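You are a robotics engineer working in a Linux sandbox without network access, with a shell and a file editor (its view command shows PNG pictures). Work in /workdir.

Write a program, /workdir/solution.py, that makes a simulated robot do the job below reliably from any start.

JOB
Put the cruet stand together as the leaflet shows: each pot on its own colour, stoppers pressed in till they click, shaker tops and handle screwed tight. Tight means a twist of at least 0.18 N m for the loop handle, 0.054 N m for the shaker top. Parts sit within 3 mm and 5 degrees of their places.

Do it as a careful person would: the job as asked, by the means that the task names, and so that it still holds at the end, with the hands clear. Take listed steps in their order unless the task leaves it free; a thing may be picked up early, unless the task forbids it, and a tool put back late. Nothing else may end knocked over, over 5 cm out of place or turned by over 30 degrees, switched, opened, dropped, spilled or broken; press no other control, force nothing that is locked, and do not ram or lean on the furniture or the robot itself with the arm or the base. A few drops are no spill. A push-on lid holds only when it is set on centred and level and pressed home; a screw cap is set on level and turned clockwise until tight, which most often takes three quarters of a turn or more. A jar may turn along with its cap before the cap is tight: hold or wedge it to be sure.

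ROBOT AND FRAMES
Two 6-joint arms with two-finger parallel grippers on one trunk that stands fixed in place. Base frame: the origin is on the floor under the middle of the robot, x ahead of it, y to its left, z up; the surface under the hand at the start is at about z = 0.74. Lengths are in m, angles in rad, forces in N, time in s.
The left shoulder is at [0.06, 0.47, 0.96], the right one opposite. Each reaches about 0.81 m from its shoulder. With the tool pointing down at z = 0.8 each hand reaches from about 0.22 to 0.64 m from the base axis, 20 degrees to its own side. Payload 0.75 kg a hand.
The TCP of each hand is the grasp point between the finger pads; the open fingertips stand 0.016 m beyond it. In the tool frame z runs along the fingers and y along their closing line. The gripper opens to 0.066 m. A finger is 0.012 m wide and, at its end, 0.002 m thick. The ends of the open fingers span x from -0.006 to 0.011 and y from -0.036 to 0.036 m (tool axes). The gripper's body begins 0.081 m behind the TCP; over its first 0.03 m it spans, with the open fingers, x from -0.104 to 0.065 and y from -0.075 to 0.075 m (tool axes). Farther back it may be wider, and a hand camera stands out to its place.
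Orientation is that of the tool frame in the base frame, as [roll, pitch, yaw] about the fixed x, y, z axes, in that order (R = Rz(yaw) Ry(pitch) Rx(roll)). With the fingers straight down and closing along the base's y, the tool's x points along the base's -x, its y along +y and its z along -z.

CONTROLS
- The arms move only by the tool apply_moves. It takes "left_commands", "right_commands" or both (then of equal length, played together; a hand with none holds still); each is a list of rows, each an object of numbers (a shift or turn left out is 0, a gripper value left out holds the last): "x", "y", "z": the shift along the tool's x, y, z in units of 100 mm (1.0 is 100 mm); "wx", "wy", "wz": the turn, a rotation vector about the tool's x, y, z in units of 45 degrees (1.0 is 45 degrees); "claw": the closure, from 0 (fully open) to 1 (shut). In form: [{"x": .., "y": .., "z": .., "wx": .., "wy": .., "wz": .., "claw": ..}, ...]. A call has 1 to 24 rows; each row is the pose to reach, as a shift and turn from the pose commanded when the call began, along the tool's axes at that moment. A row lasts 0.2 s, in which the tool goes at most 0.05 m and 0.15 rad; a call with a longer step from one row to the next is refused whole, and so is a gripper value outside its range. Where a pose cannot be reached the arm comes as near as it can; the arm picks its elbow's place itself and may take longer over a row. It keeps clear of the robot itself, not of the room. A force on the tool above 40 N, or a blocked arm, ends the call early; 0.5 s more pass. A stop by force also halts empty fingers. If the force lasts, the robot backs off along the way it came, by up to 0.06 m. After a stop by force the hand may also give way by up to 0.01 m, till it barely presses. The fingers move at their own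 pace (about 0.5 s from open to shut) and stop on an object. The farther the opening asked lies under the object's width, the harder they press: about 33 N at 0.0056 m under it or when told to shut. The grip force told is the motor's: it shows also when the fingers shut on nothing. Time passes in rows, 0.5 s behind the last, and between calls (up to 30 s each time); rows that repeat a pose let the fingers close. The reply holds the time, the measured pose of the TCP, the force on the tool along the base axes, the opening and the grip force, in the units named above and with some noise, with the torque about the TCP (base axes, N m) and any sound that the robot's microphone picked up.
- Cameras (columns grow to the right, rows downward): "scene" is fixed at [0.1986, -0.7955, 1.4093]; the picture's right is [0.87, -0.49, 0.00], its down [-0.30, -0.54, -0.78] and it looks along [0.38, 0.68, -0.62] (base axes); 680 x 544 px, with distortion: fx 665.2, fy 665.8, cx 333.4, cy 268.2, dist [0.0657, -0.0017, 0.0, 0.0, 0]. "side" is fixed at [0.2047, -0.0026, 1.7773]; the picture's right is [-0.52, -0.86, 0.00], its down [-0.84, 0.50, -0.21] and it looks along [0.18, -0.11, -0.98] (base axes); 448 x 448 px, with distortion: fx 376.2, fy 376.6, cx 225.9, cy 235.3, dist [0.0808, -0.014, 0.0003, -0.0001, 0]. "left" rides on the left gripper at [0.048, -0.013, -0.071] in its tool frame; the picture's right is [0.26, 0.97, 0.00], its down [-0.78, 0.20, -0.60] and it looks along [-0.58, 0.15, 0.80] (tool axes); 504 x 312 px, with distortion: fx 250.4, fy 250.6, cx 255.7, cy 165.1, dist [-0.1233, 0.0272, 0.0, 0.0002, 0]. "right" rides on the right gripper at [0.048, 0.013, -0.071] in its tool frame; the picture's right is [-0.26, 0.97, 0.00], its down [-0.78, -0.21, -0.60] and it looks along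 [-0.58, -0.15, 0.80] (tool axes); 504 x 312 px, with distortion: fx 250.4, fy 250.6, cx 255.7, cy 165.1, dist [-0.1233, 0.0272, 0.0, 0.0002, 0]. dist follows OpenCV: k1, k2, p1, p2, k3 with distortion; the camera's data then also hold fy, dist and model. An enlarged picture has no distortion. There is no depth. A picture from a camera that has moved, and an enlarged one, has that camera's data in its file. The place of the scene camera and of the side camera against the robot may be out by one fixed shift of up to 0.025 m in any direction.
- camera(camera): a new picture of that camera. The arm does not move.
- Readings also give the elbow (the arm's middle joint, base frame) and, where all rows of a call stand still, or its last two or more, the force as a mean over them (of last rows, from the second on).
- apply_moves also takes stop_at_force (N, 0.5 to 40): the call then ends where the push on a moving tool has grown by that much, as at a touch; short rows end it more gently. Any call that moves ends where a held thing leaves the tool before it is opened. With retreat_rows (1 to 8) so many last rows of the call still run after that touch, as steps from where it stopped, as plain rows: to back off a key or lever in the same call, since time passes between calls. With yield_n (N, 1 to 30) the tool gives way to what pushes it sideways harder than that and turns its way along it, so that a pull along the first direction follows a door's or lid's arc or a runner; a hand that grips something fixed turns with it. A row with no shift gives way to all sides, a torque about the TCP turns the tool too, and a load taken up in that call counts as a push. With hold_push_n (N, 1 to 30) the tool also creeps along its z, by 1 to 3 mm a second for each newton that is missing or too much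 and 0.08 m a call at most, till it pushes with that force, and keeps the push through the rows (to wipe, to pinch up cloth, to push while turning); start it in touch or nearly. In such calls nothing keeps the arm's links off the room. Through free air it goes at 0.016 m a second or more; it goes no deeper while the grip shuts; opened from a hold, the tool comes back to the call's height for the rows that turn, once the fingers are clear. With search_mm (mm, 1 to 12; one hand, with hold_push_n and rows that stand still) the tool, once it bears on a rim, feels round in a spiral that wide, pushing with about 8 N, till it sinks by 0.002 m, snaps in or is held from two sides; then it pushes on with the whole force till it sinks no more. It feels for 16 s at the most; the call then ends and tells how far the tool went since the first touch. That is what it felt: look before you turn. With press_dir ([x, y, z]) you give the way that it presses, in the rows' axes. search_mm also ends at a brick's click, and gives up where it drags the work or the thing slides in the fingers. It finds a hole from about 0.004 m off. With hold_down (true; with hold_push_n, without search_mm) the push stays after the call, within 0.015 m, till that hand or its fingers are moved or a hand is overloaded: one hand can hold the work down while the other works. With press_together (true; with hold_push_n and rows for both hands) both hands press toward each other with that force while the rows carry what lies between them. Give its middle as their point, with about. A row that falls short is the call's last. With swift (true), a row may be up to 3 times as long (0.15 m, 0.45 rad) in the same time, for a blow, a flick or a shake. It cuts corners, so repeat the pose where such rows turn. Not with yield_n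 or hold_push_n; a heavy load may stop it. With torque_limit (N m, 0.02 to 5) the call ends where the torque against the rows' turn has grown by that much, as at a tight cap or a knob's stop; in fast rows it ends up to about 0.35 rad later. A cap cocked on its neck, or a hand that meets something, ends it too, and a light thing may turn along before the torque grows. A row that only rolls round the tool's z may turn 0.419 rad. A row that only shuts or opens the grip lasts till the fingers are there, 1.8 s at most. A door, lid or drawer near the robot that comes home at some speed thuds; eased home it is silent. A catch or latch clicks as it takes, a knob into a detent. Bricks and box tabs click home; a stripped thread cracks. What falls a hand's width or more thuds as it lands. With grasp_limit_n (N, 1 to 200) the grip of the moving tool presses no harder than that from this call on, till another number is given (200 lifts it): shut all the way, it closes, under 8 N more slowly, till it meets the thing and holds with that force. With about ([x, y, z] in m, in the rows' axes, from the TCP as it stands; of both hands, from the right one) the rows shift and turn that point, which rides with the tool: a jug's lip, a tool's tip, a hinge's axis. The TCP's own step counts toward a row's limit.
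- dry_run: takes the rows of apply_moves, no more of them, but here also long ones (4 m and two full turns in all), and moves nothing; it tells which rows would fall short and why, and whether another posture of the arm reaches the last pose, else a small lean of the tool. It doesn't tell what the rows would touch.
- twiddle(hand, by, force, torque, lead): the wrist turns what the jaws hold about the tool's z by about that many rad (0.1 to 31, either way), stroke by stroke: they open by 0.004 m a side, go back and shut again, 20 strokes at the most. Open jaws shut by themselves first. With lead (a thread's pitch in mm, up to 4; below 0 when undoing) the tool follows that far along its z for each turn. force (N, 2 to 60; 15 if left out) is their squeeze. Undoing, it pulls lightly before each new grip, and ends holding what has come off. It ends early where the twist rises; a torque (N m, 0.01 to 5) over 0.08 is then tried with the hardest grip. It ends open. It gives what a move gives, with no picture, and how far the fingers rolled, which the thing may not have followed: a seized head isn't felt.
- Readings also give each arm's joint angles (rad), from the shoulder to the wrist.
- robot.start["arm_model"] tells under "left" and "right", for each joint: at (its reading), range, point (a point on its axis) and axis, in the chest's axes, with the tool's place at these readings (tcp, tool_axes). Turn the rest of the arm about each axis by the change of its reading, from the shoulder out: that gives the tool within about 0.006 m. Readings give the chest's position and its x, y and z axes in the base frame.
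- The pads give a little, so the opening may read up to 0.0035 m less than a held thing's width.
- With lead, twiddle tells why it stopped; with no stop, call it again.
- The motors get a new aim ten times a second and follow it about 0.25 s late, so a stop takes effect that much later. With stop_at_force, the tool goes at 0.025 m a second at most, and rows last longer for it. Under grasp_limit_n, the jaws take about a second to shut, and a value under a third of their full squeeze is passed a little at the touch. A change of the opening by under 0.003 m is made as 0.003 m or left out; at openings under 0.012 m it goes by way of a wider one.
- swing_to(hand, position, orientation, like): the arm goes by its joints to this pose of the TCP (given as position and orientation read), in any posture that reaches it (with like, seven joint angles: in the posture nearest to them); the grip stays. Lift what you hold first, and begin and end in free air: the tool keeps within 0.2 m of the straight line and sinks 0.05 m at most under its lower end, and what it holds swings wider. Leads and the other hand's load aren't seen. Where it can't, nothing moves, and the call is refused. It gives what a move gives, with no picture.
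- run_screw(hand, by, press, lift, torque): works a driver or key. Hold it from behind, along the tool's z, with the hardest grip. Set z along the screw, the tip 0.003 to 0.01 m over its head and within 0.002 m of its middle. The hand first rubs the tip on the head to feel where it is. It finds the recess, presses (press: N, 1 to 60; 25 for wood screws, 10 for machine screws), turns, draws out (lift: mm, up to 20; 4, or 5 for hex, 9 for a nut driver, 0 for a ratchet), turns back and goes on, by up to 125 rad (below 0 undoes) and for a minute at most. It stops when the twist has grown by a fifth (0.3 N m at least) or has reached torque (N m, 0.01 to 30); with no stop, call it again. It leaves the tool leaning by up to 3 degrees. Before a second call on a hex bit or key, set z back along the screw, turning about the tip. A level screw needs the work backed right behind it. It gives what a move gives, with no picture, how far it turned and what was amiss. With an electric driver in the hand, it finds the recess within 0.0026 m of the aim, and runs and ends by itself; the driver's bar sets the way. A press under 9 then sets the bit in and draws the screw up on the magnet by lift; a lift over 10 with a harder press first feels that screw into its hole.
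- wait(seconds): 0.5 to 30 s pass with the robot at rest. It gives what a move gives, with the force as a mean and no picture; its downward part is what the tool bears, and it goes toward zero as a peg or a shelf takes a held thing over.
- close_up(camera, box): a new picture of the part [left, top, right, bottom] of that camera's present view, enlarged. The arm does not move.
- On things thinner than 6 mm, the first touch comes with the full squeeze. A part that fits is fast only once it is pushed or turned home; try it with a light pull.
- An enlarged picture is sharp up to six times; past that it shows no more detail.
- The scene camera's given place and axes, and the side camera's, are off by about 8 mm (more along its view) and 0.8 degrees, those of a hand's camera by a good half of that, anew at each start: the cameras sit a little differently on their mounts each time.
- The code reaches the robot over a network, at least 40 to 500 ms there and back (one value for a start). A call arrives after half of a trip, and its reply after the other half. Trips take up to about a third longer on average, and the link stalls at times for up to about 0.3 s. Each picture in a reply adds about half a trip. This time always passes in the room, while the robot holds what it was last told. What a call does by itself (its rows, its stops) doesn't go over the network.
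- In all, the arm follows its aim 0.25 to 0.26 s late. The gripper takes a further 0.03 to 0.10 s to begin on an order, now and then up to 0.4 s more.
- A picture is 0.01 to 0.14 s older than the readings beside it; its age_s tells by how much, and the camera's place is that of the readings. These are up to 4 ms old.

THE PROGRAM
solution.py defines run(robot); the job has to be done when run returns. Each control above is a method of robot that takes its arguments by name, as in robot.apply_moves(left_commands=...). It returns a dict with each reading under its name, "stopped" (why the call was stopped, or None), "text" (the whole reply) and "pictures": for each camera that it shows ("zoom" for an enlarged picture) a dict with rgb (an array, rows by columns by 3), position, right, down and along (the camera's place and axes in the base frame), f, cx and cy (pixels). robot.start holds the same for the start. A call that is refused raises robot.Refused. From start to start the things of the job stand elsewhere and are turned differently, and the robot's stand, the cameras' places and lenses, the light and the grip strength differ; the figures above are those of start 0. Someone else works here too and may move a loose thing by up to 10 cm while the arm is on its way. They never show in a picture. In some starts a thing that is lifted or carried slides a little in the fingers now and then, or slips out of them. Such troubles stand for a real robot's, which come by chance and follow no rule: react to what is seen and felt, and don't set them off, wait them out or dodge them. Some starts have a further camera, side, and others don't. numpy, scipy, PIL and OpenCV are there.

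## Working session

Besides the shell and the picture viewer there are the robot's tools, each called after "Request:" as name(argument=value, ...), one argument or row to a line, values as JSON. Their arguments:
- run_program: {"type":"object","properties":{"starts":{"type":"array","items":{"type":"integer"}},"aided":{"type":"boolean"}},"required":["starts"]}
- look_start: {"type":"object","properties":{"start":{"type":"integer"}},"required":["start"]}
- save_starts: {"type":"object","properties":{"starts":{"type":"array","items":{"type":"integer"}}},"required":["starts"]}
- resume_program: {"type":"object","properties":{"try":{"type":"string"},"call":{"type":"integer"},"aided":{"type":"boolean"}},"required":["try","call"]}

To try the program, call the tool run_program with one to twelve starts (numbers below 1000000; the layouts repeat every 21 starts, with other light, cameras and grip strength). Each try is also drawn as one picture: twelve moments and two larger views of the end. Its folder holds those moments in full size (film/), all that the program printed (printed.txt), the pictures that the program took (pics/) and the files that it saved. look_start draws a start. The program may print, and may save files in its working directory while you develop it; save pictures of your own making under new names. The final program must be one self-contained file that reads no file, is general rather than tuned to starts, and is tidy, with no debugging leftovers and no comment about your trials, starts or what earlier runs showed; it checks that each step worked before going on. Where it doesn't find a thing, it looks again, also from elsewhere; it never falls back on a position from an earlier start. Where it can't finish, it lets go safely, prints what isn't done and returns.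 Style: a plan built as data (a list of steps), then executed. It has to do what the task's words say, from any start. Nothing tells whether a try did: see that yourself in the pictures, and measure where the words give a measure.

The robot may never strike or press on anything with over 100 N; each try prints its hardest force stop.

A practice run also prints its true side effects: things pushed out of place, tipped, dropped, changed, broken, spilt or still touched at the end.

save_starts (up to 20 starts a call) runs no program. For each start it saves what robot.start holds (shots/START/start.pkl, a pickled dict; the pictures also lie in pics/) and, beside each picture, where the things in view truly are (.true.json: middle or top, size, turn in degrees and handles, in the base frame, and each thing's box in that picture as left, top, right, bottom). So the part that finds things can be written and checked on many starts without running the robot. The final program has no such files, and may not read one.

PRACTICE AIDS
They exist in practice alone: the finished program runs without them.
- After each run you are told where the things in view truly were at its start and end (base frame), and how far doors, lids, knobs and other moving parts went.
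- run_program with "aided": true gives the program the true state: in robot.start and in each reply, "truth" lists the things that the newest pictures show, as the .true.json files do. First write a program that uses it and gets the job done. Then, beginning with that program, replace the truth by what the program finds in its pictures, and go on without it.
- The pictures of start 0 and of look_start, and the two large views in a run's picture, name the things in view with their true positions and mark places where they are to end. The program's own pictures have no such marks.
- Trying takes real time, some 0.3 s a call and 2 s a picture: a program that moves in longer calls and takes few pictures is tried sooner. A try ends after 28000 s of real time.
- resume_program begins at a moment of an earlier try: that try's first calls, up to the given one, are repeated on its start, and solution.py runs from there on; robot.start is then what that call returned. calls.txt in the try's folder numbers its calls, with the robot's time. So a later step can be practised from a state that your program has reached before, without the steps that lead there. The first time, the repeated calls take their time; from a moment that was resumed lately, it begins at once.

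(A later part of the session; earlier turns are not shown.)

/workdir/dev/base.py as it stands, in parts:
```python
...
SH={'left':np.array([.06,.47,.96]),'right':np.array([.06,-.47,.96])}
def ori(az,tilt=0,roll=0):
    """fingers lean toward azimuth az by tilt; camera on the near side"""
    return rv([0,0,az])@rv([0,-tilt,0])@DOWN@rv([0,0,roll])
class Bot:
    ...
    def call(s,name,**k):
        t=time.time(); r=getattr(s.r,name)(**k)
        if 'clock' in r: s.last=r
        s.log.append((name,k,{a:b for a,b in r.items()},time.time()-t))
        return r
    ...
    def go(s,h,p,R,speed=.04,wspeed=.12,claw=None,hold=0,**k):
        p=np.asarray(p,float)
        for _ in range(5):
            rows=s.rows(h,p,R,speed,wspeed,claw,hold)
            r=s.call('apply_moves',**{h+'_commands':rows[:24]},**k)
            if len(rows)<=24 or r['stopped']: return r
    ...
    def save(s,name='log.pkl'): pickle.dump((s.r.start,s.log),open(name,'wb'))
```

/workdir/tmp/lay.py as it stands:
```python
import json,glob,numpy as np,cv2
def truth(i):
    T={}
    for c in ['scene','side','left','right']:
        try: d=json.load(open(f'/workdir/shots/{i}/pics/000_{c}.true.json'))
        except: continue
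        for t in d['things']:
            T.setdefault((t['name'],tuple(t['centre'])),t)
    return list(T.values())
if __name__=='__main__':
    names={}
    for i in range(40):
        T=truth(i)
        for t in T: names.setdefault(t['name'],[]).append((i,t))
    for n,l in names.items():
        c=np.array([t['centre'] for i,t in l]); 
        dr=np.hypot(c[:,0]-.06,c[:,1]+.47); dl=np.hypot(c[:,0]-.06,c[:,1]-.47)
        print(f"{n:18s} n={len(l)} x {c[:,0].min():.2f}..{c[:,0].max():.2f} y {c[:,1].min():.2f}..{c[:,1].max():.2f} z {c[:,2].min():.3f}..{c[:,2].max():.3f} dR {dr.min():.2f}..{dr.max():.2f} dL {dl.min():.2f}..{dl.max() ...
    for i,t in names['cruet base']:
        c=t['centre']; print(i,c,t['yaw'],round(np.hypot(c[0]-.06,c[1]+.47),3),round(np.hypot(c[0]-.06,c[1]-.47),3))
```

```bash
cd /workdir; cat > dev/mont.py <<'EOF'
import cv2,numpy as np,sys,glob
def mont(ims,cols,out,labels=None,scale=1):
    h=max(i.shape[0] for i in ims); w=max(i.shape[1] for i in ims)
    rows=-(-len(ims)//cols); M=np.zeros((rows*h,cols*w,3),np.uint8)
    for k,im in enumerate(ims):
        M[k//cols*h:k//cols*h+im.shape[0],k%cols*w:k%cols*w+im.shape[1]]=im
        if labels: cv2.putText(M,str(labels[k]),(k%cols*w+4,k//cols*h+18),0,.6,(0,255,255),2)
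    if scale!=1: M=cv2.resize(M,None,fx=scale,fy=scale,interpolation=cv2.INTER_AREA if scale<1 else cv2.INTER_CUBIC)
    cv2.imwrite(out,M)
if __name__=='__main__':
    cols=int(sys.argv[1]); fs=sys.argv[2:]
    mont([cv2.imread(f) for f in fs],cols,'/workdir/tmp/m.png',[f.split('/')[-1][:-4] for f in fs])
EOF
python3 dev/mont.py 3 $(ls runs/004_start2/pics/*right.png | head -10 | tail -9)
```

```text
(no output)
```

View /workdir/tmp/m.png

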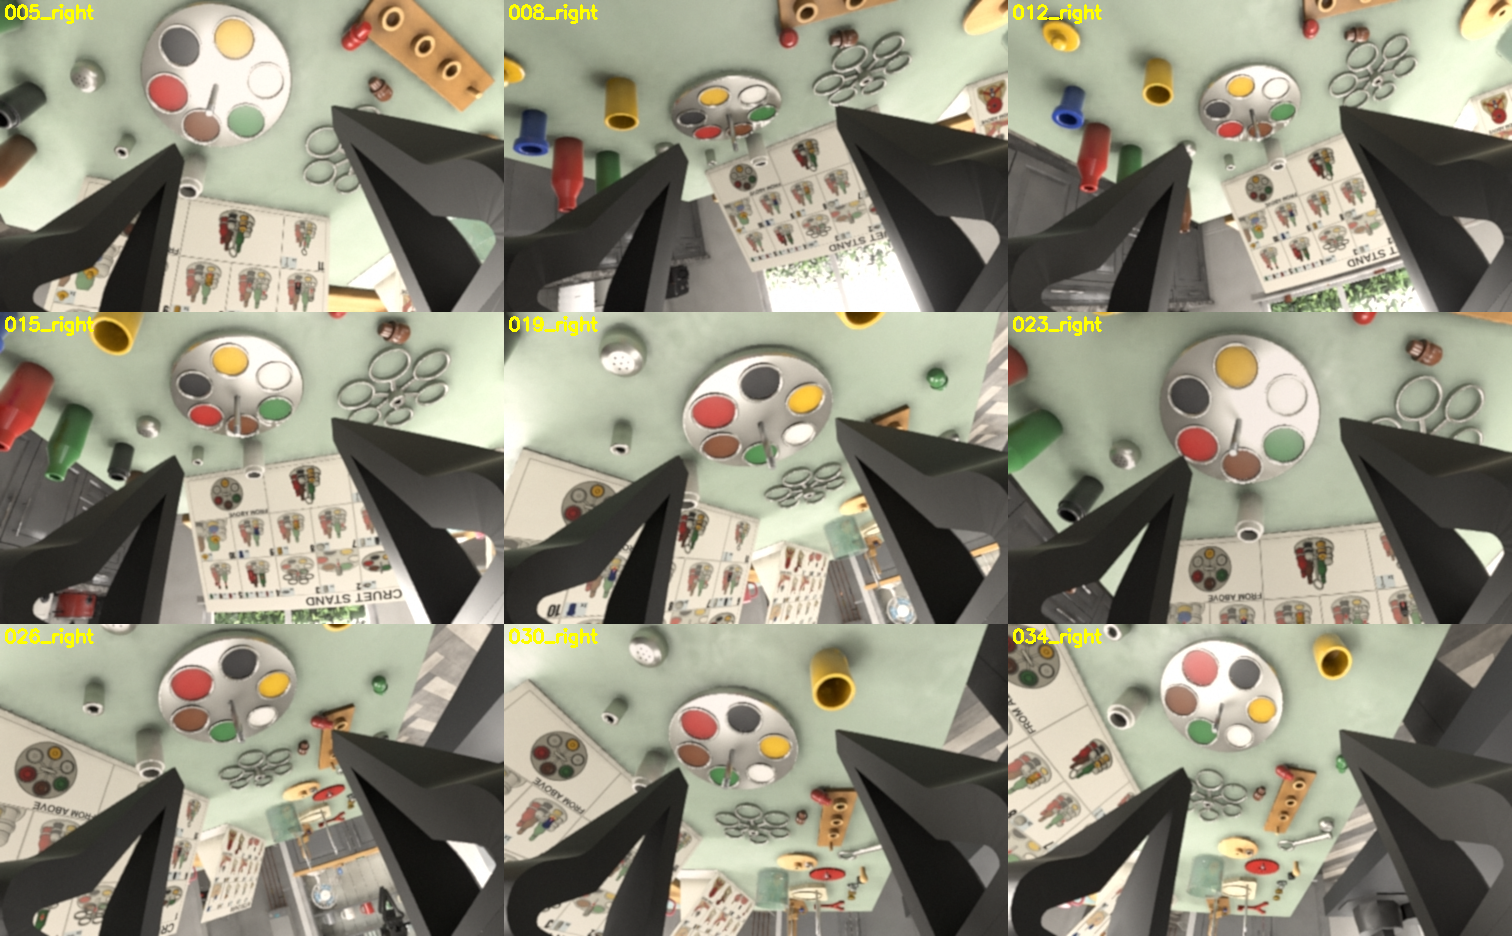

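```bash
cd /workdir; cat > solution.py <<'EOF'
import sys; sys.path.insert(0,'/workdir/dev'); sys.path.insert(0,'/workdir/tmp')
from base import *
def proj(p,P):
    d=P-p['position']; x=d@p['right']; y=d@p['down']; z=d@p['along']
    x=x/z;y=y/z;r2=x*x+y*y
    k=p.get('dist',np.zeros(5)); s=1+k[0]*r2+k[1]*r2*r2
    return np.stack([p['cx']+p['f']*x*s,p['cy']+p.get('fy',p['f'])*y*s],-1)
def run(robot):
    b=Bot(robot)
    b.go('left',SH['left']+[.25,0.1,.15],ori(0)); b.go('right',SH['right']+[.25,-.05,.15],ori(0))
    for cam in ('scene','side'):
        r=b.call('camera',camera=cam)
        H,W=r['pictures'][cam]['rgb'].shape[:2]
        for t in r['truth']:
            if 'box' in t: pass
            c=np.array(t['centre']); p=r['pictures'][cam]
            u,v=proj(p,c); z=(c-p['position'])@p['along']
            s=p['f']/z*(max(t['size'])/2+.035); w=max(s*W/H,W/12); hh=w*H/W
            box=[int(max(0,u-w)),int(max(0,v-hh)),int(min(W,u+w)),int(min(H,v+hh))]
            try: q=b.call('close_up',camera=cam,box=box); b.log[-1][1]['name']=t['name']; b.log[-1][1]['t']=t
            except robot.Refused as e: print(e)
    b.save()
EOF
```

```text
(no output)
```

Request:
run_program(
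  starts=[2,20,7,3],
  aided=true,
)

```text
start 2: the program ran to its end; ended at 23 s after 36 calls; force stops 0; side effects: none; picture: runs/005_start2/film.png
truly, at the start (base frame, m): cruet base middle [0.501, -0.085, 0.777], turned -93.0 degrees; spacer collar middle [0.619, -0.178, 0.755], turned -107.0 degrees; ring gallery middle [0.535, 0.129, 0.75], turned 174.0 degrees; oil cruet middle [0.493, -0.32, 0.794], turned -18.0 degrees; vinegar cruet middle [0.683, -0.336, 0.794], turned -31.0 degrees; sauce cruet middle [0.42, -0.324, 0.794], turned 80.0 degrees; salt shaker middle [0.627, -0.082, 0.77], turned -10.0 degrees; mustard crock middle [0.372, -0.169, 0.766], turned -157.0 degrees; mustard liner middle [0.347, -0.29, 0.765], turned -1.0 degrees; mustard lid middle [0.279, -0.231, 0.753], turned 145.0 degrees; pepper shaker middle [0.589, -0.305, 0.77], turned -82.0 degrees; loop handle middle [0.316, 0.266, 0.748], turned 128.0 degrees; oil stopper middle [0.302, 0.008, 0.75], turned -156.0 degrees; vinegar stopper middle [0.435, 0.096, 0.75], turned -20.0 degrees; sauce stopper middle [0.396, 0.033, 0.756], turned -1.0 degrees; shaker top middle [0.279, 0.187, 0.75], turned 40.0 degrees
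truly, at the end (base frame, m): cruet base middle [0.501, -0.085, 0.777], turned -93.0 degrees; spacer collar middle [0.619, -0.178, 0.755], turned -107.0 degrees; ring gallery middle [0.535, 0.129, 0.75], turned 174.0 degrees; oil cruet middle [0.493, -0.32, 0.794], turned -18.0 degrees; vinegar cruet middle [0.683, -0.336, 0.794], turned -31.0 degrees; sauce cruet middle [0.42, -0.324, 0.794], turned 80.0 degrees; salt shaker middle [0.627, -0.082, 0.77], turned -10.0 degrees; mustard crock middle [0.372, -0.169, 0.766], turned -157.0 degrees; mustard liner middle [0.347, -0.29, 0.765], turned -1.0 degrees; mustard lid middle [0.279, -0.231, 0.753], turned 145.0 degrees; pepper shaker middle [0.589, -0.305, 0.77], turned -82.0 degrees; loop handle middle [0.316, 0.266, 0.748], turned 128.0 degrees; oil stopper middle [0.302, 0.008, 0.75], turned -156.0 degrees; vinegar stopper middle [0.435, 0.096, 0.75], turned -20.0 degrees; sauce stopper middle [0.396, 0.033, 0.756], turned -1.0 degrees; shaker top middle [0.279, 0.187, 0.75], turned 40.0 degrees

start 20: the program ran to its end; ended at 18 s after 36 calls; force stops 0; side effects: none; picture: runs/005_start20/film.png
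truly, at the start (base frame, m): cruet base middle [0.49, 0.03, 0.777], turned -90.0 degrees; spacer collar middle [0.325, -0.052, 0.755], turned -154.0 degrees; ring gallery middle [0.555, 0.23, 0.75], turned -168.0 degrees; oil cruet middle [0.279, 0.021, 0.794], turned 106.0 degrees; vinegar cruet middle [0.672, -0.002, 0.794], turned 108.0 degrees; sauce cruet middle [0.296, -0.171, 0.794], turned -50.0 degrees; salt shaker middle [0.646, 0.089, 0.77], turned -73.0 degrees; mustard crock middle [0.511, -0.188, 0.766], turned 27.0 degrees; mustard liner middle [0.417, -0.209, 0.765], turned -73.0 degrees; mustard lid middle [0.389, -0.106, 0.753], turned 22.0 degrees; pepper shaker middle [0.608, -0.121, 0.77], turned 5.0 degrees; loop handle middle [0.414, 0.189, 0.751], turned -2.0 degrees; oil stopper middle [0.363, 0.106, 0.75], turned -109.0 degrees; vinegar stopper middle [0.281, -0.049, 0.75], turned -177.0 degrees; sauce stopper middle [0.288, 0.229, 0.75], turned 126.0 degrees; shaker top middle [0.348, 0.025, 0.75], turned -4.0 degrees
truly, at the end (base frame, m): cruet base middle [0.49, 0.03, 0.777], turned -90.0 degrees; spacer collar middle [0.325, -0.052, 0.755], turned -154.0 degrees; ring gallery middle [0.555, 0.23, 0.75], turned -168.0 degrees; oil cruet middle [0.279, 0.021, 0.794], turned 106.0 degrees; vinegar cruet middle [0.672, -0.002, 0.794], turned 108.0 degrees; sauce cruet middle [0.296, -0.171, 0.794], turned -50.0 degrees; salt shaker middle [0.646, 0.089, 0.77], turned -73.0 degrees; mustard crock middle [0.511, -0.188, 0.766], turned 27.0 degrees; mustard liner middle [0.417, -0.209, 0.765], turned -73.0 degrees; mustard lid middle [0.389, -0.106, 0.753], turned 22.0 degrees; pepper shaker middle [0.608, -0.121, 0.77], turned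 5.0 degrees; loop handle middle [0.414, 0.189, 0.751], turned -2.0 degrees; oil stopper middle [0.363, 0.106, 0.75], turned -109.0 degrees; vinegar stopper middle [0.281, -0.049, 0.75], turned -177.0 degrees; sauce stopper middle [0.288, 0.229, 0.75], turned 126.0 degrees; shaker top middle [0.348, 0.025, 0.75], turned -4.0 degrees

start 7: the program ran to its end; ended at 18 s after 36 calls; force stops 0; side effects: none; picture: runs/005_start7/film.png
truly, at the start (base frame, m): cruet base middle [0.54, -0.02, 0.777], turned -90.0 degrees; spacer collar middle [0.438, -0.178, 0.755], turned -127.0 degrees; ring gallery middle [0.631, 0.196, 0.75], turned 2.0 degrees; oil cruet middle [0.597, -0.227, 0.794], turned -52.0 degrees; vinegar cruet middle [0.445, -0.268, 0.794], turned 70.0 degrees; sauce cruet middle [0.689, -0.105, 0.794], turned -125.0 degrees; salt shaker middle [0.337, -0.149, 0.77], turned 64.0 degrees; mustard crock middle [0.343, -0.229, 0.766], turned 112.0 degrees; mustard liner middle [0.585, -0.154, 0.765], turned -89.0 degrees; mustard lid middle [0.651, -0.324, 0.753], turned 68.0 degrees; pepper shaker middle [0.352, -0.31, 0.77], turned -172.0 degrees; loop handle middle [0.442, 0.167, 0.753], turned 126.0 degrees; oil stopper middle [0.36, -0.017, 0.75], turned 169.0 degrees; vinegar stopper middle [0.315, 0.0, 0.75], turned -172.0 degrees; sauce stopper middle [0.497, 0.271, 0.75], turned -127.0 degrees; shaker top middle [0.314, 0.194, 0.75], turned -37.0 degrees
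truly, at the end (base frame, m): cruet base middle [0.54, -0.02, 0.777], turned -90.0 degrees; spacer collar middle [0.438, -0.178, 0.755], turned -127.0 degrees; ring gallery middle [0.631, 0.196, 0.75], turned 2.0 degrees; oil cruet middle [0.597, -0.227, 0.794], turned -52.0 degrees; vinegar cruet middle [0.445, -0.268, 0.794], turned 70.0 degrees; sauce cruet middle [0.689, -0.105, 0.794], turned -125.0 degrees; salt shaker middle [0.337, -0.149, 0.77], turned 64.0 degrees; mustard crock middle [0.343, -0.229, 0.766], turned 112.0 degrees; mustard liner middle [0.585, -0.154, 0.765], turned -89.0 degrees; mustard lid middle [0.651, -0.324, 0.753], turned 68.0 degrees; pepper shaker middle [0.352, -0.31, 0.77], turned -172.0 degrees; loop handle middle [0.442, 0.167, 0.753], turned 126.0 degrees; oil stopper middle [0.36, -0.017, 0.75], turned 169.0 degrees; vinegar stopper middle [0.315, 0.0, 0.75], turned -172.0 degrees; sauce stopper middle [0.497, 0.271, 0.75], turned -127.0 degrees; shaker top middle [0.314, 0.194, 0.75], turned -37.0 degrees

start 3: the program ran to its end; ended at 32 s after 36 calls; force stops 0; side effects: none; picture: runs/005_start3/film.png
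truly, at the start (base frame, m): cruet base middle [0.49, 0.066, 0.777], turned -99.0 degrees; spacer collar middle [0.525, -0.178, 0.755], turned -89.0 degrees; ring gallery middle [0.581, 0.268, 0.75], turned -89.0 degrees; oil cruet middle [0.287, -0.239, 0.794], turned -53.0 degrees; vinegar cruet middle [0.628, -0.183, 0.794], turned -138.0 degrees; sauce cruet middle [0.407, -0.258, 0.794], turned 164.0 degrees; salt shaker middle [0.301, -0.093, 0.77], turned -175.0 degrees; mustard crock middle [0.286, -0.169, 0.766], turned -2.0 degrees; mustard liner middle [0.276, 0.117, 0.765], turned -64.0 degrees; mustard lid middle [0.366, -0.142, 0.753], turned -126.0 degrees; pepper shaker middle [0.605, -0.114, 0.77], turned -15.0 degrees; loop handle middle [0.395, 0.348, 0.748], turned 57.0 degrees; oil stopper middle [0.334, 0.336, 0.75], turned 92.0 degrees; vinegar stopper middle [0.388, 0.293, 0.75], turned 152.0 degrees; sauce stopper middle [0.439, -0.11, 0.75], turned -152.0 degrees; shaker top middle [0.287, 0.049, 0.75], turned -76.0 degrees
truly, at the end (base frame, m): cruet base middle [0.49, 0.066, 0.777], turned -99.0 degrees; spacer collar middle [0.525, -0.178, 0.755], turned -89.0 degrees; ring gallery middle [0.581, 0.268, 0.75], turned -89.0 degrees; oil cruet middle [0.287, -0.239, 0.794], turned -53.0 degrees; vinegar cruet middle [0.628, -0.183, 0.794], turned -138.0 degrees; sauce cruet middle [0.407, -0.258, 0.794], turned 164.0 degrees; salt shaker middle [0.301, -0.093, 0.77], turned -175.0 degrees; mustard crock middle [0.286, -0.169, 0.766], turned -2.0 degrees; mustard liner middle [0.276, 0.117, 0.765], turned -64.0 degrees; mustard lid middle [0.366, -0.142, 0.753], turned -126.0 degrees; pepper shaker middle [0.605, -0.114, 0.77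], turned -15.0 degrees; loop handle middle [0.395, 0.348, 0.748], turned 57.0 degrees; oil stopper middle [0.334, 0.336, 0.75], turned 92.0 degrees; vinegar stopper middle [0.388, 0.293, 0.75], turned 152.0 degrees; sauce stopper middle [0.439, -0.11, 0.75], turned -152.0 degrees; shaker top middle [0.287, 0.049, 0.75], turned -76.0 degrees
```

```bash
cd /workdir; ls runs; python3 dev/mont.py 4 $(ls runs/005_start20/pics/*zoom.png | head -16); python3 -c "
import cv2; im=cv2.imread('/workdir/tmp/m.png'); cv2.imwrite('/workdir/tmp/m.png',cv2.resize(im,None,fx=.7,fy=.7,interpolation=cv2.INTER_AREA))"
```

```text
003_start0
004_start2
004_start23
004_start5
005_start2
005_start20
005_start3
005_start7
```

View /workdir/tmp/m.png

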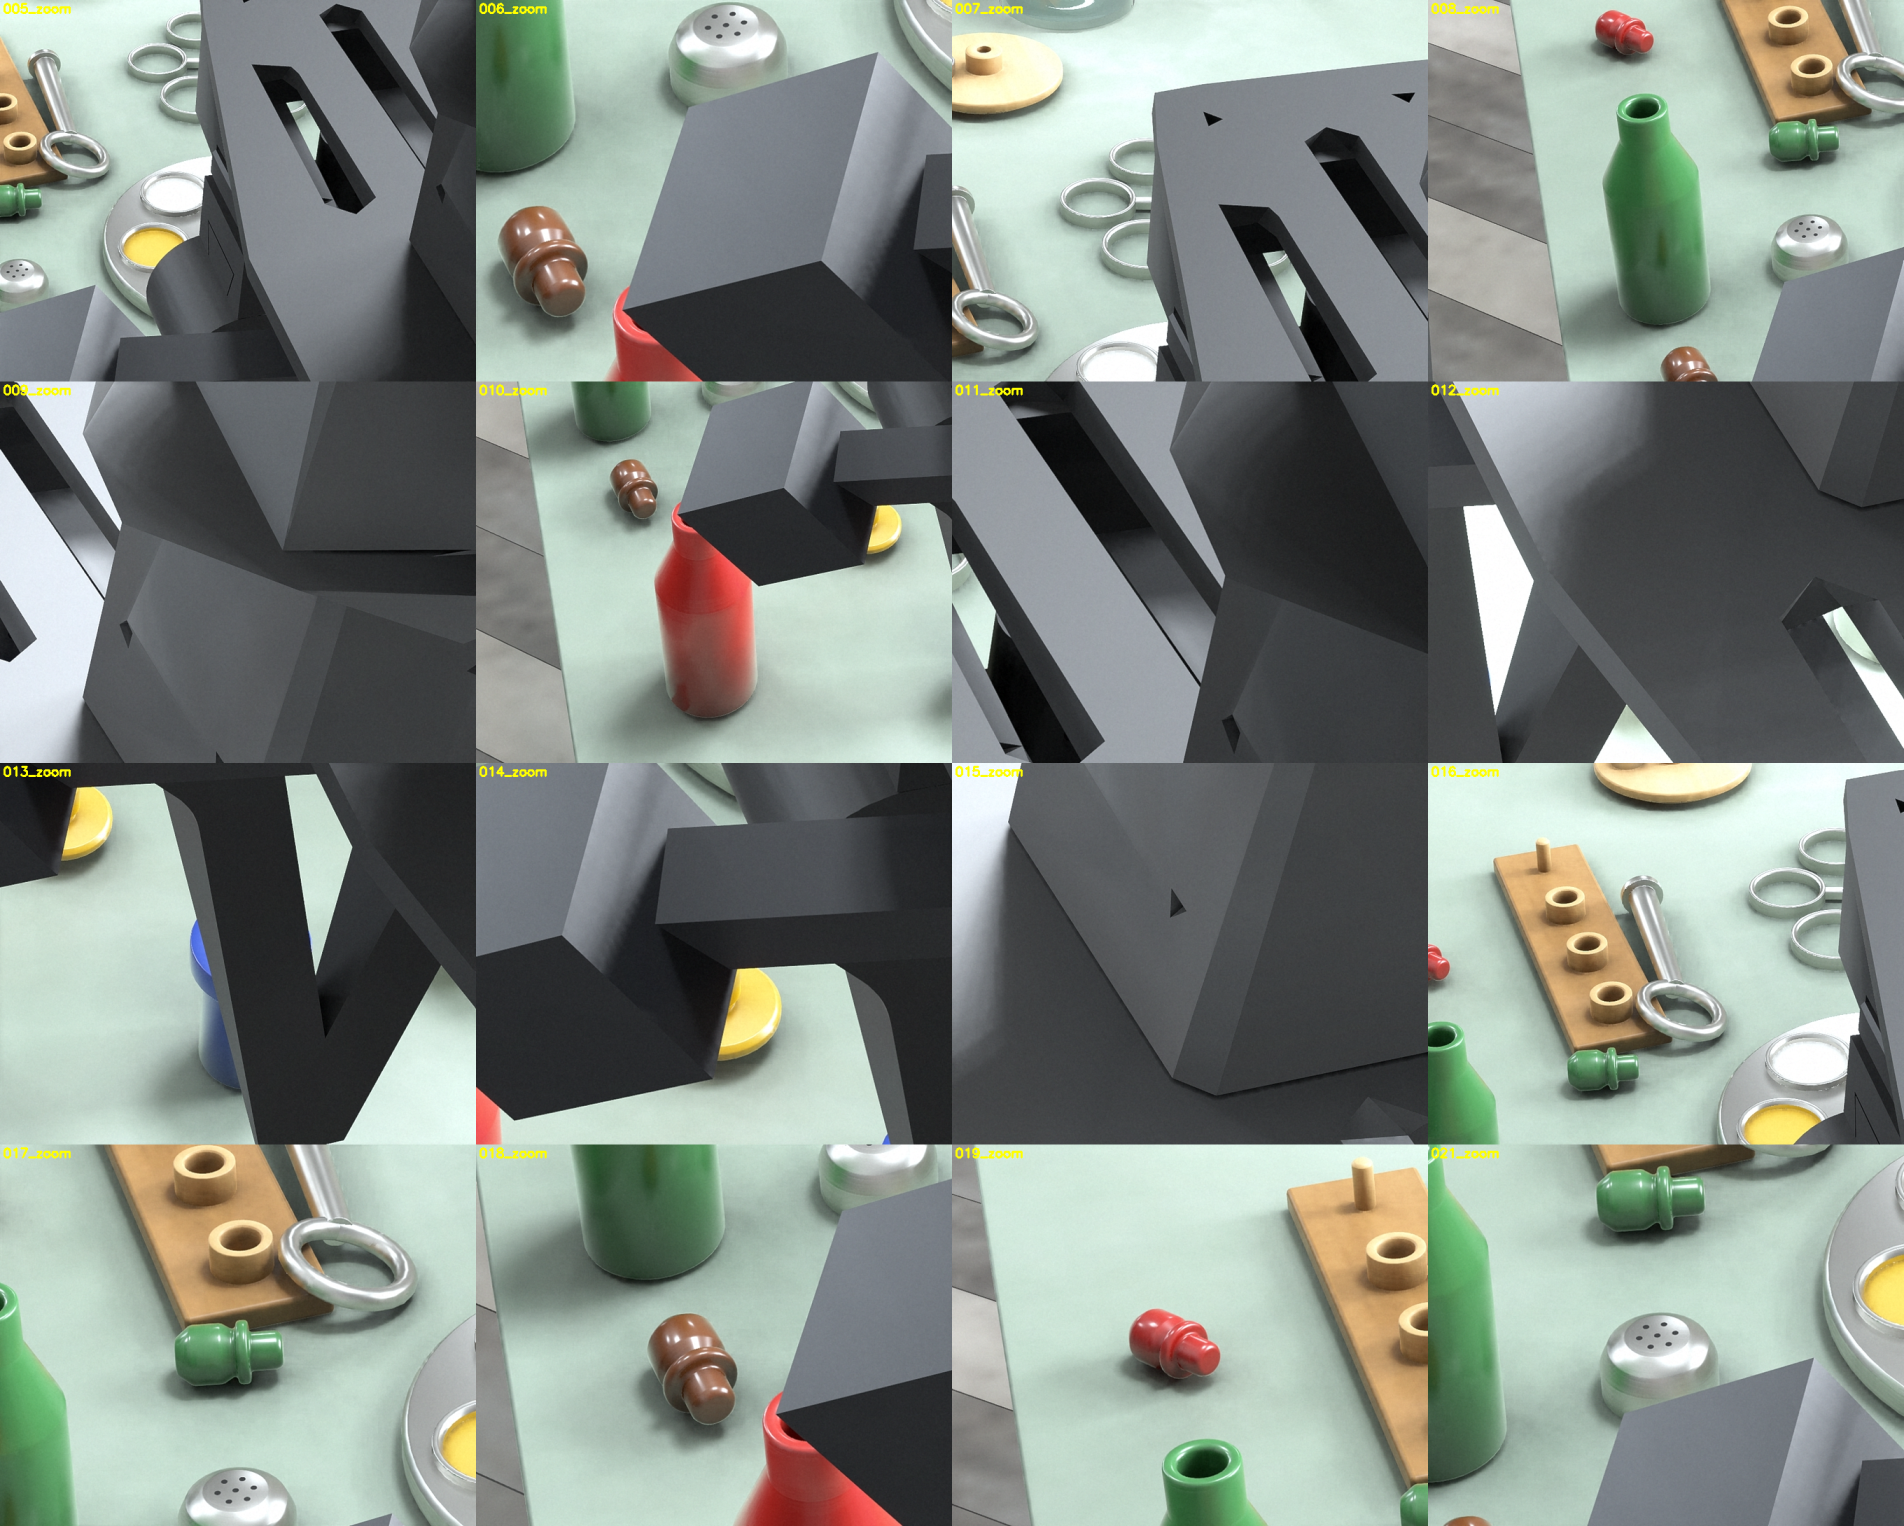

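```bash
cd /workdir
cat > dev/eng.py <<'EOF'
import numpy as np, cv2
from base import *
class Cam:
    def __init__(s,pic):
        s.p=np.array(pic['position'],float); R=np.stack([pic['right'],pic['down'],pic['along']],1)
        U,_,V=np.linalg.svd(R); s.R=U@V
        s.f=np.array([pic['f'],pic.get('fy',pic['f'])]); s.c=np.array([pic['cx'],pic['cy']]); s.k=np.array(pic.get('dist',np.zeros(5)),float)
        s.rgb=pic['rgb']; s.img=s.rgb.astype(np.float32); s.H,s.W=s.rgb.shape[:2]
    def proj(s,P,p=None,R=None):
        q=(P-(s.p if p is None else p))@(s.R if R is None else R); z=np.maximum(q[...,2],1e-4)
        x=q[...,0]/z; y=q[...,1]/z; r2=np.minimum(x*x+y*y,3); k=s.k; g=1+k[0]*r2+k[1]*r2*r2
        return np.stack([x*g+2*k[2]*x*y+k[3]*(r2+2*x*x),y*g+2*k[3]*x*y+k[2]*(r2+2*y*y)],-1)*s.f+s.c
    def ray(s,uv):
        uv=np.asarray(uv,float); K=np.array([[s.f[0],0,s.c[0]],[0,s.f[1],s.c[1]],[0,0,1]])
        n=cv2.undistortPoints(uv.reshape(-1,1,2),K,s.k).reshape(uv.shape)
        return np.concatenate([n,np.ones(n.shape[:-1]+(1,))],-1)@s.R.T
    def onz(s,uv,z):
        d=s.ray(uv); return s.p+d*((z-s.p[2])/d[...,2])[...,None]
class Lathe:
    """profile runs counter-clockwise in (r,z): bottom outward, up, top inward. mm"""
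    def __init__(s,prof,at=(0,0,0),R=np.eye(3),marks=()):
        s.prof=np.array(prof,float)/1000; s.o=np.array(at,float)/1000; s.R=R; s.marks=marks
    def samples(s,eye,step):
        """returns index data: seg/vertex index, frac, angle, kind(0 circle,1 line)"""
        e=(eye-s.o)@s.R; P=s.prof; d=np.diff(P,axis=0); L=np.hypot(*d.T); n=np.stack([d[:,1],-d[:,0]],1)/L[:,None]
        re=np.hypot(e[0],e[1]); a0=np.arctan2(e[1],e[0])
        A=n[:,0]*re; B=n[:,1]*(e[2]-P[:-1,1])-n[:,0]*P[:-1,0]   # facing: A cos(a-a0)+B>0
        out=[]; closed=np.allclose(P[0],P[-1])
        for i in range(len(d)):
            if abs(A[i])>abs(B[i]) and n[i,0]>0:
                da=np.arccos(-B[i]/A[i]); m=int(round(L[i]/step))
                for sg in (1,-1):
                    for t in (np.arange(m)+.5)/max(m,1): out.append((i,t,a0+sg*da,1))
            j=i-1
            if (i==0 and not closed) or P[i,0]<1e-5: continue
            m=max(12,int(2*np.pi*P[i,0]/step)); a=np.arange(m)*2*np.pi/m
            f1=A[i]*np.cos(a-a0)+B[i]>0; f0=A[j]*np.cos(a-a0)+B[j]>0
            convex=d[j,0]*d[i,1]-d[j,1]*d[i,0]>0
            ok=(f0!=f1)&convex
            if i in s.marks: ok|=f0|f1
            out+=[(i,0,x,0) for x in a[ok]]
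        return np.array(out).reshape(-1,4)
    def points(s,S):
        i=S[:,0].astype(int); d=s.prof[i+1]-s.prof[i]; q=s.prof[i]+d*S[:,1:2]; c,n=np.cos(S[:,2]),np.sin(S[:,2])
        P=np.stack([q[:,0]*c,q[:,0]*n,q[:,1]],1)
        T=np.where(S[:,3:]>0,np.stack([d[:,0]*c,d[:,0]*n,d[:,1]],1),np.stack([-n,c,0*c],1)); T/=np.linalg.norm(T,axis=1)[:,None]
        return P@s.R.T+s.o,T@s.R.T
    def hides(s,eye,P,eps=.0012):
        e=(eye-s.o)@s.R; D=(P-eye)@s.R; L=np.linalg.norm(D,axis=1)[:,None]; D=D/L
        r0,z0=s.prof[:-1].T; dr,dz=np.diff(s.prof,axis=0).T
        dx,dy,dw=D[:,0:1],D[:,1:2],D[:,2:3]
        u0=r0*dz+dr*(e[2]-z0); u1=dr*dw
        a=dz**2*(dx*dx+dy*dy)-u1*u1; b=dz**2*(e[0]*dx+e[1]*dy)-u0*u1; c=dz**2*(e[0]**2+e[1]**2)-u0*u0
        disc=b*b-a*c; flat=np.abs(dz)<1e-7; ok=(disc>0)|flat; sq=np.sqrt(np.maximum(disc,0))*~flat; a=np.where(np.abs(a)<1e-20,1e-20,a)
        hit=np.zeros(len(P),bool); 
        ts=[(-b+sg*sq)/a for sg in (1,-1)]
        for t in ts:
            r=np.hypot(e[0]+t*dx,e[1]+t*dy); z=e[2]+t*dw; w=((r-r0)*dr+(z-z0)*dz)/(dr*dr+dz*dz)
            hit|=(ok&(t>0)&(t<L-eps)&(w>=0)&(w<=1)&(np.abs((r-r0)*dz-(z-z0)*dr)<1e-7)).any(1)
        return hit
def edges(cam,uv,nrm,rng,sig=1.0,tan=2):
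    """strongest nearby edge along each normal -> offset, strength"""
    st=.5 if rng<10 else 1.; t=np.arange(-rng-3*sig,rng+3*sig+.01,st); tg=nrm[:,::-1]*[1,-1]; prof=0
    for k in np.linspace(-tan,tan,3):
        q=(uv[:,None]+nrm[:,None]*t[None,:,None]+tg[:,None]*k).astype(np.float32)
        prof=prof+cv2.remap(cam.img,q[...,0],q[...,1],cv2.INTER_LINEAR,borderMode=cv2.BORDER_REPLICATE)/3
    from scipy.ndimage import gaussian_filter1d
    g=np.linalg.norm(gaussian_filter1d(prof,sig/st,axis=1,order=1),axis=2)/st
    pk=(g[:,1:-1]>g[:,:-2])&(g[:,1:-1]>=g[:,2:]); sc=np.where(pk,np.sqrt(g[:,1:-1]),0)*np.exp(-.5*(t[1:-1]/(rng*.7))**2)*(np.abs(t[1:-1])<=rng)
    j=sc.argmax(1)+1; i=np.arange(len(uv)); a,b,c=g[i,j-1],g[i,j],g[i,j+1]
    off=t[j]+st*np.clip(.5*(a-c)/np.minimum(a-2*b+c,-1e-6),-.5,.5)
    return off,np.where(sc.max(1)>0,b,0)
def normals(cam,P,T):
    uv=cam.proj(P); t=cam.proj(P+T*1e-4)-uv; t/=np.linalg.norm(t,axis=1)[:,None]+1e-12
    return uv,t[:,::-1]*[1,-1]
def visible(cam,shape,o,R,step):
    eye=(cam.p-o)@R; out=[]
    for l in shape:
        S=l.samples(eye,step); P,T=l.points(S); v=np.ones(len(P),bool)
        Pe=P; 
        # push outward off the silhouette so that own surface does not hide it
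        for m in shape:
            if len(P): v&=~m.hides(eye,P,.0012 if m is not l else .0025)
        uv=cam.proj(P@R.T+o); v&=(uv>3).all(1)&(uv<[cam.W-4,cam.H-4]).all(1)
        out.append(S[v])
    return out
def pts(shape,SS,o,R):
    PT=[l.points(S) for l,S in zip(shape,SS)]
    return np.vstack([p for p,t in PT])@R.T+o,np.vstack([t for p,t in PT])@R.T
def draw(cam,items,scale=1):
    im=cv2.resize(cam.rgb[:,:,::-1],None,fx=scale,fy=scale,interpolation=cv2.INTER_CUBIC)
    for shape,o,R in items:
        step=np.linalg.norm(o-cam.p)/cam.f[0]*5/scale
        P,T=pts(shape,visible(cam,shape,o,R,step),o,R)
        for u in (cam.proj(P)+.5)*scale-.5: cv2.circle(im,tuple(int(round(a*8)) for a in u),6,(255,0,255),-1,cv2.LINE_AA,3)
    return im
EOF
cat > dev/view.py <<'EOF'
import sys; sys.path.insert(0,'/workdir/dev')
from eng import *; from mont import mont
def load(run): return pickle.load(open(f'/workdir/runs/{run}/log.pkl','rb'))
def zooms(run,cam=None):
    st,log=load(run)
    return [(l[1]['name'],l[1]['t'],Cam(l[2]['pictures']['zoom'])) for l in log if l[0]=='close_up' and 'name' in l[1] and cam in (None,l[1]['camera'])]
EOF
python3 - <<'EOF'
import sys; sys.path.insert(0,'/workdir/dev')
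from view import *
Z=zooms('005_start7','scene')
sel=[z for z in Z if z[0] in ('cruet base','ring gallery','loop handle','sauce stopper','spacer collar','mustard lid')]
mont([z[2].rgb[:,:,::-1] for z in sel],3,'/workdir/tmp/m.png')
EOF
```

```text
(no output)
```

View /workdir/tmp/m.png

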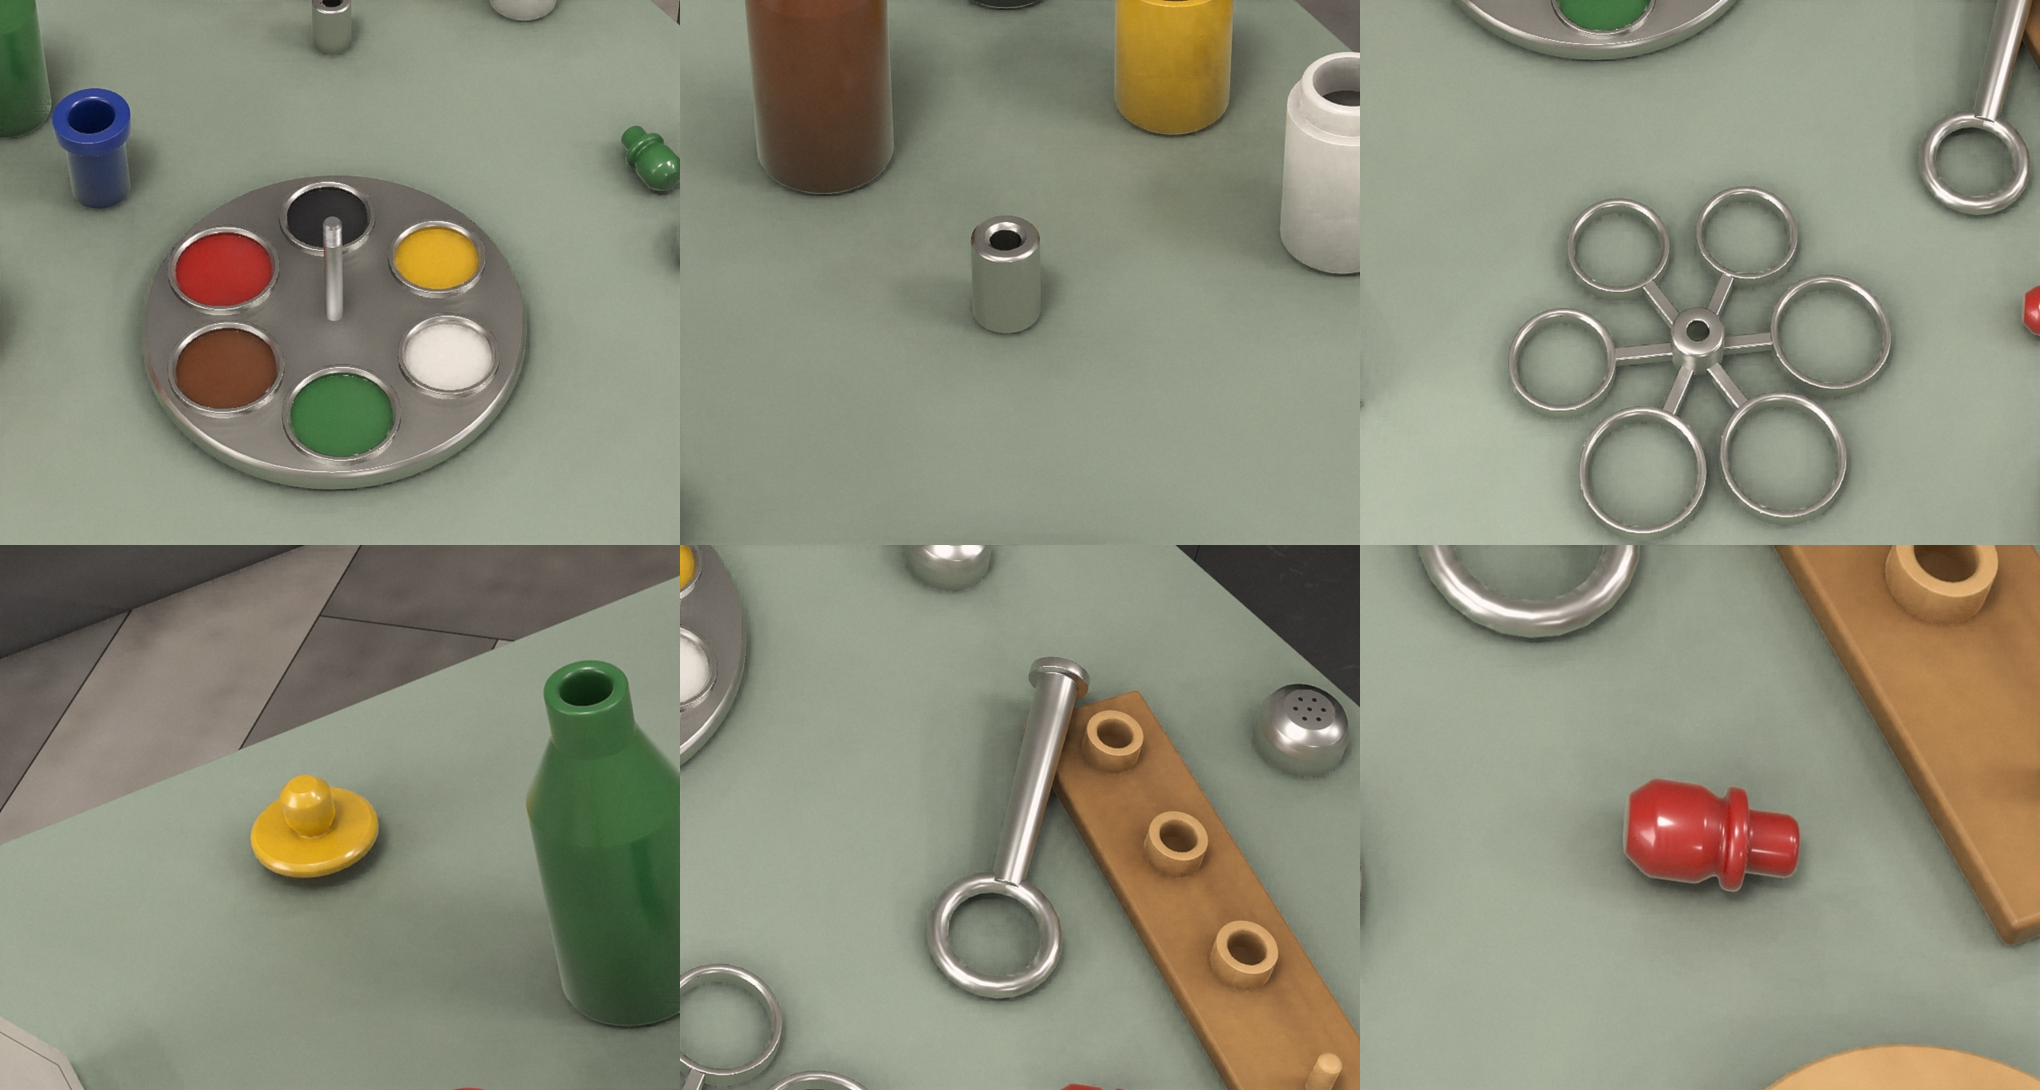

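```bash
cd /workdir; cat > dev/geo.py <<'EOF'
import sys; sys.path.insert(0,'/workdir/dev')
from view import *
from scipy.optimize import least_squares
import json,os
RX=rv([np.pi/2,0,0])
G={
'collar':dict(r=10,c=.8,h=4.5,hc=1.2),
'cruet':dict(r=21,c=1,z1=66,z2=92,rn=10,cn=.8,h=6,hc=1.),
'shaker':dict(r=18,c=1,z1=50,z2=53,rs=15.5,rn=14.5,cn=.8,h=11.5,hc=.8),
'crock':dict(r=18,c=1,cn=.6,h=14.5,hc=1.),
'liner':dict(r=14,c=1,z1=42,rf=18,cn=1,h=10.5,hc=1.),
'lid':dict(rs=10,z1=6,r=18,z2=9,z3=11,rk0=5,z4=14,rk=7,z5=23,rt=4),
'top':dict(r=18,z1=12,r2=15.5,z2=17,r3=10),
'stopper':dict(rp=6,c=1,z1=10,z2=13,rw=8,zw=15,rh=10,z3=19,z4=31,rt=6.5),
'handle':dict(z1=4,r1=8,r2=6,z2=95,rt=4.5),
'base':dict(h=10,c=1.5,D=56,rb=21.5,rs=18.5,w=3.5,hr=3,rp=4,zf=0.2),
'gallery':dict(D=54,rb=22.5,rs=19.5,w=3,h=7,rh=10,hh=4.5,hc=1.2),
}
if os.path.exists('/workdir/dev/G.json'):
    for k,v in json.load(open('/workdir/dev/G.json')).items(): G[k].update({a:b for a,b in v.items() if a in G[k]})
def shape(k,g):
    g=type('g',(),g)
    if k=='collar': return [Lathe([(0,0),(g.r-g.c,0),(g.r,g.c),(g.r,30-g.c),(g.r-g.c,30),(g.h+g.hc,30),(g.h,30-g.hc),(g.h,2)],marks=(6,))]
    if k=='cruet': return [Lathe([(0,0),(g.r-g.c,0),(g.r,g.c),(g.r,g.z1),(g.rn,g.z2),(g.rn,108-g.cn),(g.rn-g.cn,108),(g.h+g.hc,108),(g.h,108-g.hc),(g.h,80)],marks=(8,))]
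    if k=='shaker': return [Lathe([(0,0),(g.r-g.c,0),(g.r,g.c),(g.r,g.z1),(g.rs,g.z2),(g.rn,g.z2),(g.rn,61-g.cn),(g.rn-g.cn,61),(g.h+g.hc,61),(g.h,61-g.hc),(g.h,30)],marks=(9,))]
    if k=='crock': return [Lathe([(0,0),(g.r-g.c,0),(g.r,g.c),(g.r,52-g.cn),(g.r-g.cn,52),(g.h+g.hc,52),(g.h,52-g.hc),(g.h,4)],marks=(6,))]
    if k=='liner': return [Lathe([(0,0),(g.r-g.c,0),(g.r,g.c),(g.r,g.z1),(g.rf,g.z1),(g.rf,51-g.cn),(g.rf-g.cn,51),(g.h+g.hc,51),(g.h,51-g.hc),(g.h,4)],marks=(8,))]
    if k=='lid': return [Lathe([(0,0),(g.rs,0),(g.rs,g.z1),(g.r,g.z1),(g.r,g.z2),(g.rk0,g.z3),(g.rk,g.z4),(g.rk,g.z5),(g.rt,27),(0,27)])]
    if k=='top': return [Lathe([(0,0),(g.r,0),(g.r,g.z1),(g.r2,g.z2),(g.r3,20),(0,20)],marks=(4,))]
    if k=='stopper': return [Lathe([(0,0),(g.rp-g.c,0),(g.rp,g.c),(g.rp,g.z1),(10.5,g.z1),(10.5,g.z2),(g.rw,g.z2),(g.rw,g.zw),(g.rh,g.z3),(g.rh,g.z4),(g.rt,35),(0,35)])]
    if k=='handle':
        a=np.arange(13)*np.pi/6; Rr=26-g.rt
        return [Lathe([(0,0),(12,0),(12,g.z1),(g.r1,g.z1),(g.r2,g.z2),(0,g.z2)]),Lathe(np.stack([Rr+g.rt*np.cos(a),g.rt*np.sin(a)],1).round(9),at=(0,0,117),R=RX)]
    if k=='base':
        o=[Lathe([(0,0),(86,0),(86,g.h-g.c),(86-g.c,g.h),(0,g.h)]),Lathe([(g.rp,g.h),(g.rp,73),(g.rp-1,74),(0,74)])]
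        for i in range(6):
            r=g.rb if i in (5,0,1) else g.rs; a=np.pi/2+i*np.pi/3
            o.append(Lathe([(r+g.w,g.h),(r+g.w,g.h+g.hr),(r+1.5,g.h+g.hr),(r,g.h+g.zf),(0,g.h+g.zf)],at=(g.D*np.cos(a),g.D*np.sin(a),0),marks=(3,)))
        return o
    if k=='gallery':
        o=[Lathe([(0,0),(g.rh,0),(g.rh,19),(g.rh-1,20),(g.hh+g.hc,20),(g.hh,20-g.hc),(g.hh,2)],marks=(5,))]
        for i in range(6):
            r=g.rb if i in (5,0,1) else g.rs; a=np.pi/2+i*np.pi/3
            o.append(Lathe([(r,0),(r+g.w,0),(r+g.w,g.h-.5),(r+g.w-.5,g.h),(r+1,g.h),(r,g.h-1),(r,0)],at=(g.D*np.cos(a),g.D*np.sin(a),0)))
        return o
KIND={'cruet base':'base','spacer collar':'collar','ring gallery':'gallery','mustard crock':'crock','mustard liner':'liner','mustard lid':'lid','loop handle':'handle','shaker top':'top'}
def kind(n): return KIND.get(n,n.split()[-1])
def tpose(t):
    k=kind(t['name']); c=np.array(t['centre']); R=rv([0,0,np.radians(t['yaw'])])
    if t['tilt']==0: return np.r_[c[:2],.74],R
    R=R@rv([np.radians(t['tilt']),0,0]); return c-R[:,2]*t['size'][2]/2,R
def gmap(cam,sig=1.):
    g=cv2.GaussianBlur(cam.img,(0,0),sig); gx=cv2.Sobel(g,-1,1,0)/8; gy=cv2.Sobel(g,-1,0,1)/8
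    return gx,gy
def search(cam,sh,o,R,rng=200):
    step=np.linalg.norm(o-cam.p)/cam.f[0]*8
    P,T=pts(sh,visible(cam,sh,o,R,step),o,R); uv,n=normals(cam,P,T); gx,gy=gmap(cam,2)
    acc=np.zeros((2*rng+1,2*rng+1),np.float32); ang=(np.round(np.arctan2(n[:,1],n[:,0])/np.pi*12)%12).astype(int)
    for b in range(12):
        a=b*np.pi/12; m=np.minimum(np.linalg.norm(gx*np.cos(a)+gy*np.sin(a),axis=2),4)-.7*np.minimum(np.linalg.norm(-gx*np.sin(a)+gy*np.cos(a),axis=2),4); m=np.pad(m.astype(np.float32),rng)
        for u,v in np.round(uv[ang==b]).astype(int): acc+=m[v:v+2*rng+1,u:u+2*rng+1]
    j=np.unravel_index(acc.argmax(),acc.shape); return np.array([j[1]-rng,j[0]-rng]),acc.max()/len(uv)
EOF
python3 - <<'EOF'
import sys; sys.path.insert(0,'/workdir/dev')
from geo import *
ims=[];lab=[]
for n,t,c in zooms('005_start7','scene'):
    k=kind(n); sh=shape(k,G[k]); o,R=tpose(t)
    d,s=search(c,sh,o,R); o2=c.onz(c.proj(o)+d,o[2]); print(n,t['yaw'],t['tilt'],d,s,((o2-o)*1000).round(1))
    ims.append(draw(c,[(sh,o2,R)])); lab.append(n)
mont(ims,4,'/workdir/tmp/m.png',lab,.7)
EOF
```

```text
cruet base -90.0 0 [-8 -2] 2.882706 [ 2.4 -3.   0. ]
spacer collar -127.0 0 [-17  -2] 2.7405515 [ 3.7 -3.5  0. ]
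ring gallery 2.0 0 [-8  9] 2.281808 [5.1 1.4 0. ]
oil cruet -52.0 0 [-19   2] 2.9359643 [ 5.8 -2.7  0. ]
vinegar cruet 70.0 0 [-18  -5] 3.007753 [ 3.7 -5.6  0. ]
sauce cruet -125.0 0 [-17   2] 3.085265 [ 5.2 -2.5  0. ]
salt shaker 64.0 0 [-13  -4] 2.8713923 [ 2.2 -3.6  0. ]
mustard crock 112.0 0 [-16   0] 3.1652174 [ 4.2 -2.8  0. ]
mustard liner -89.0 0 [-21   0] 2.9158628 [ 4.8 -3.2  0. ]
mustard lid 68.0 0 [-31  -4] 2.5698595 [ 6.9 -6.7  0. ]
pepper shaker -172.0 0 [-17  -5] 2.888221 [ 3.2 -5.3  0. ]
loop handle 126.0 97 [ 4 15] 2.6118217 [3.8 6.6 0. ]
oil stopper 169.0 92 [-6  9] 2.113257 [3.5 1.8 0. ]
vinegar stopper -172.0 92 [-12  16] 1.9500097 [ 6.8  2.9 -0. ]
sauce stopper -127.0 92 [ 7 21] 1.5835383 [2.  4.4 0. ]
shaker top -37.0 0 [-2  2] 2.5620959 [0.9 0.1 0. ]
```

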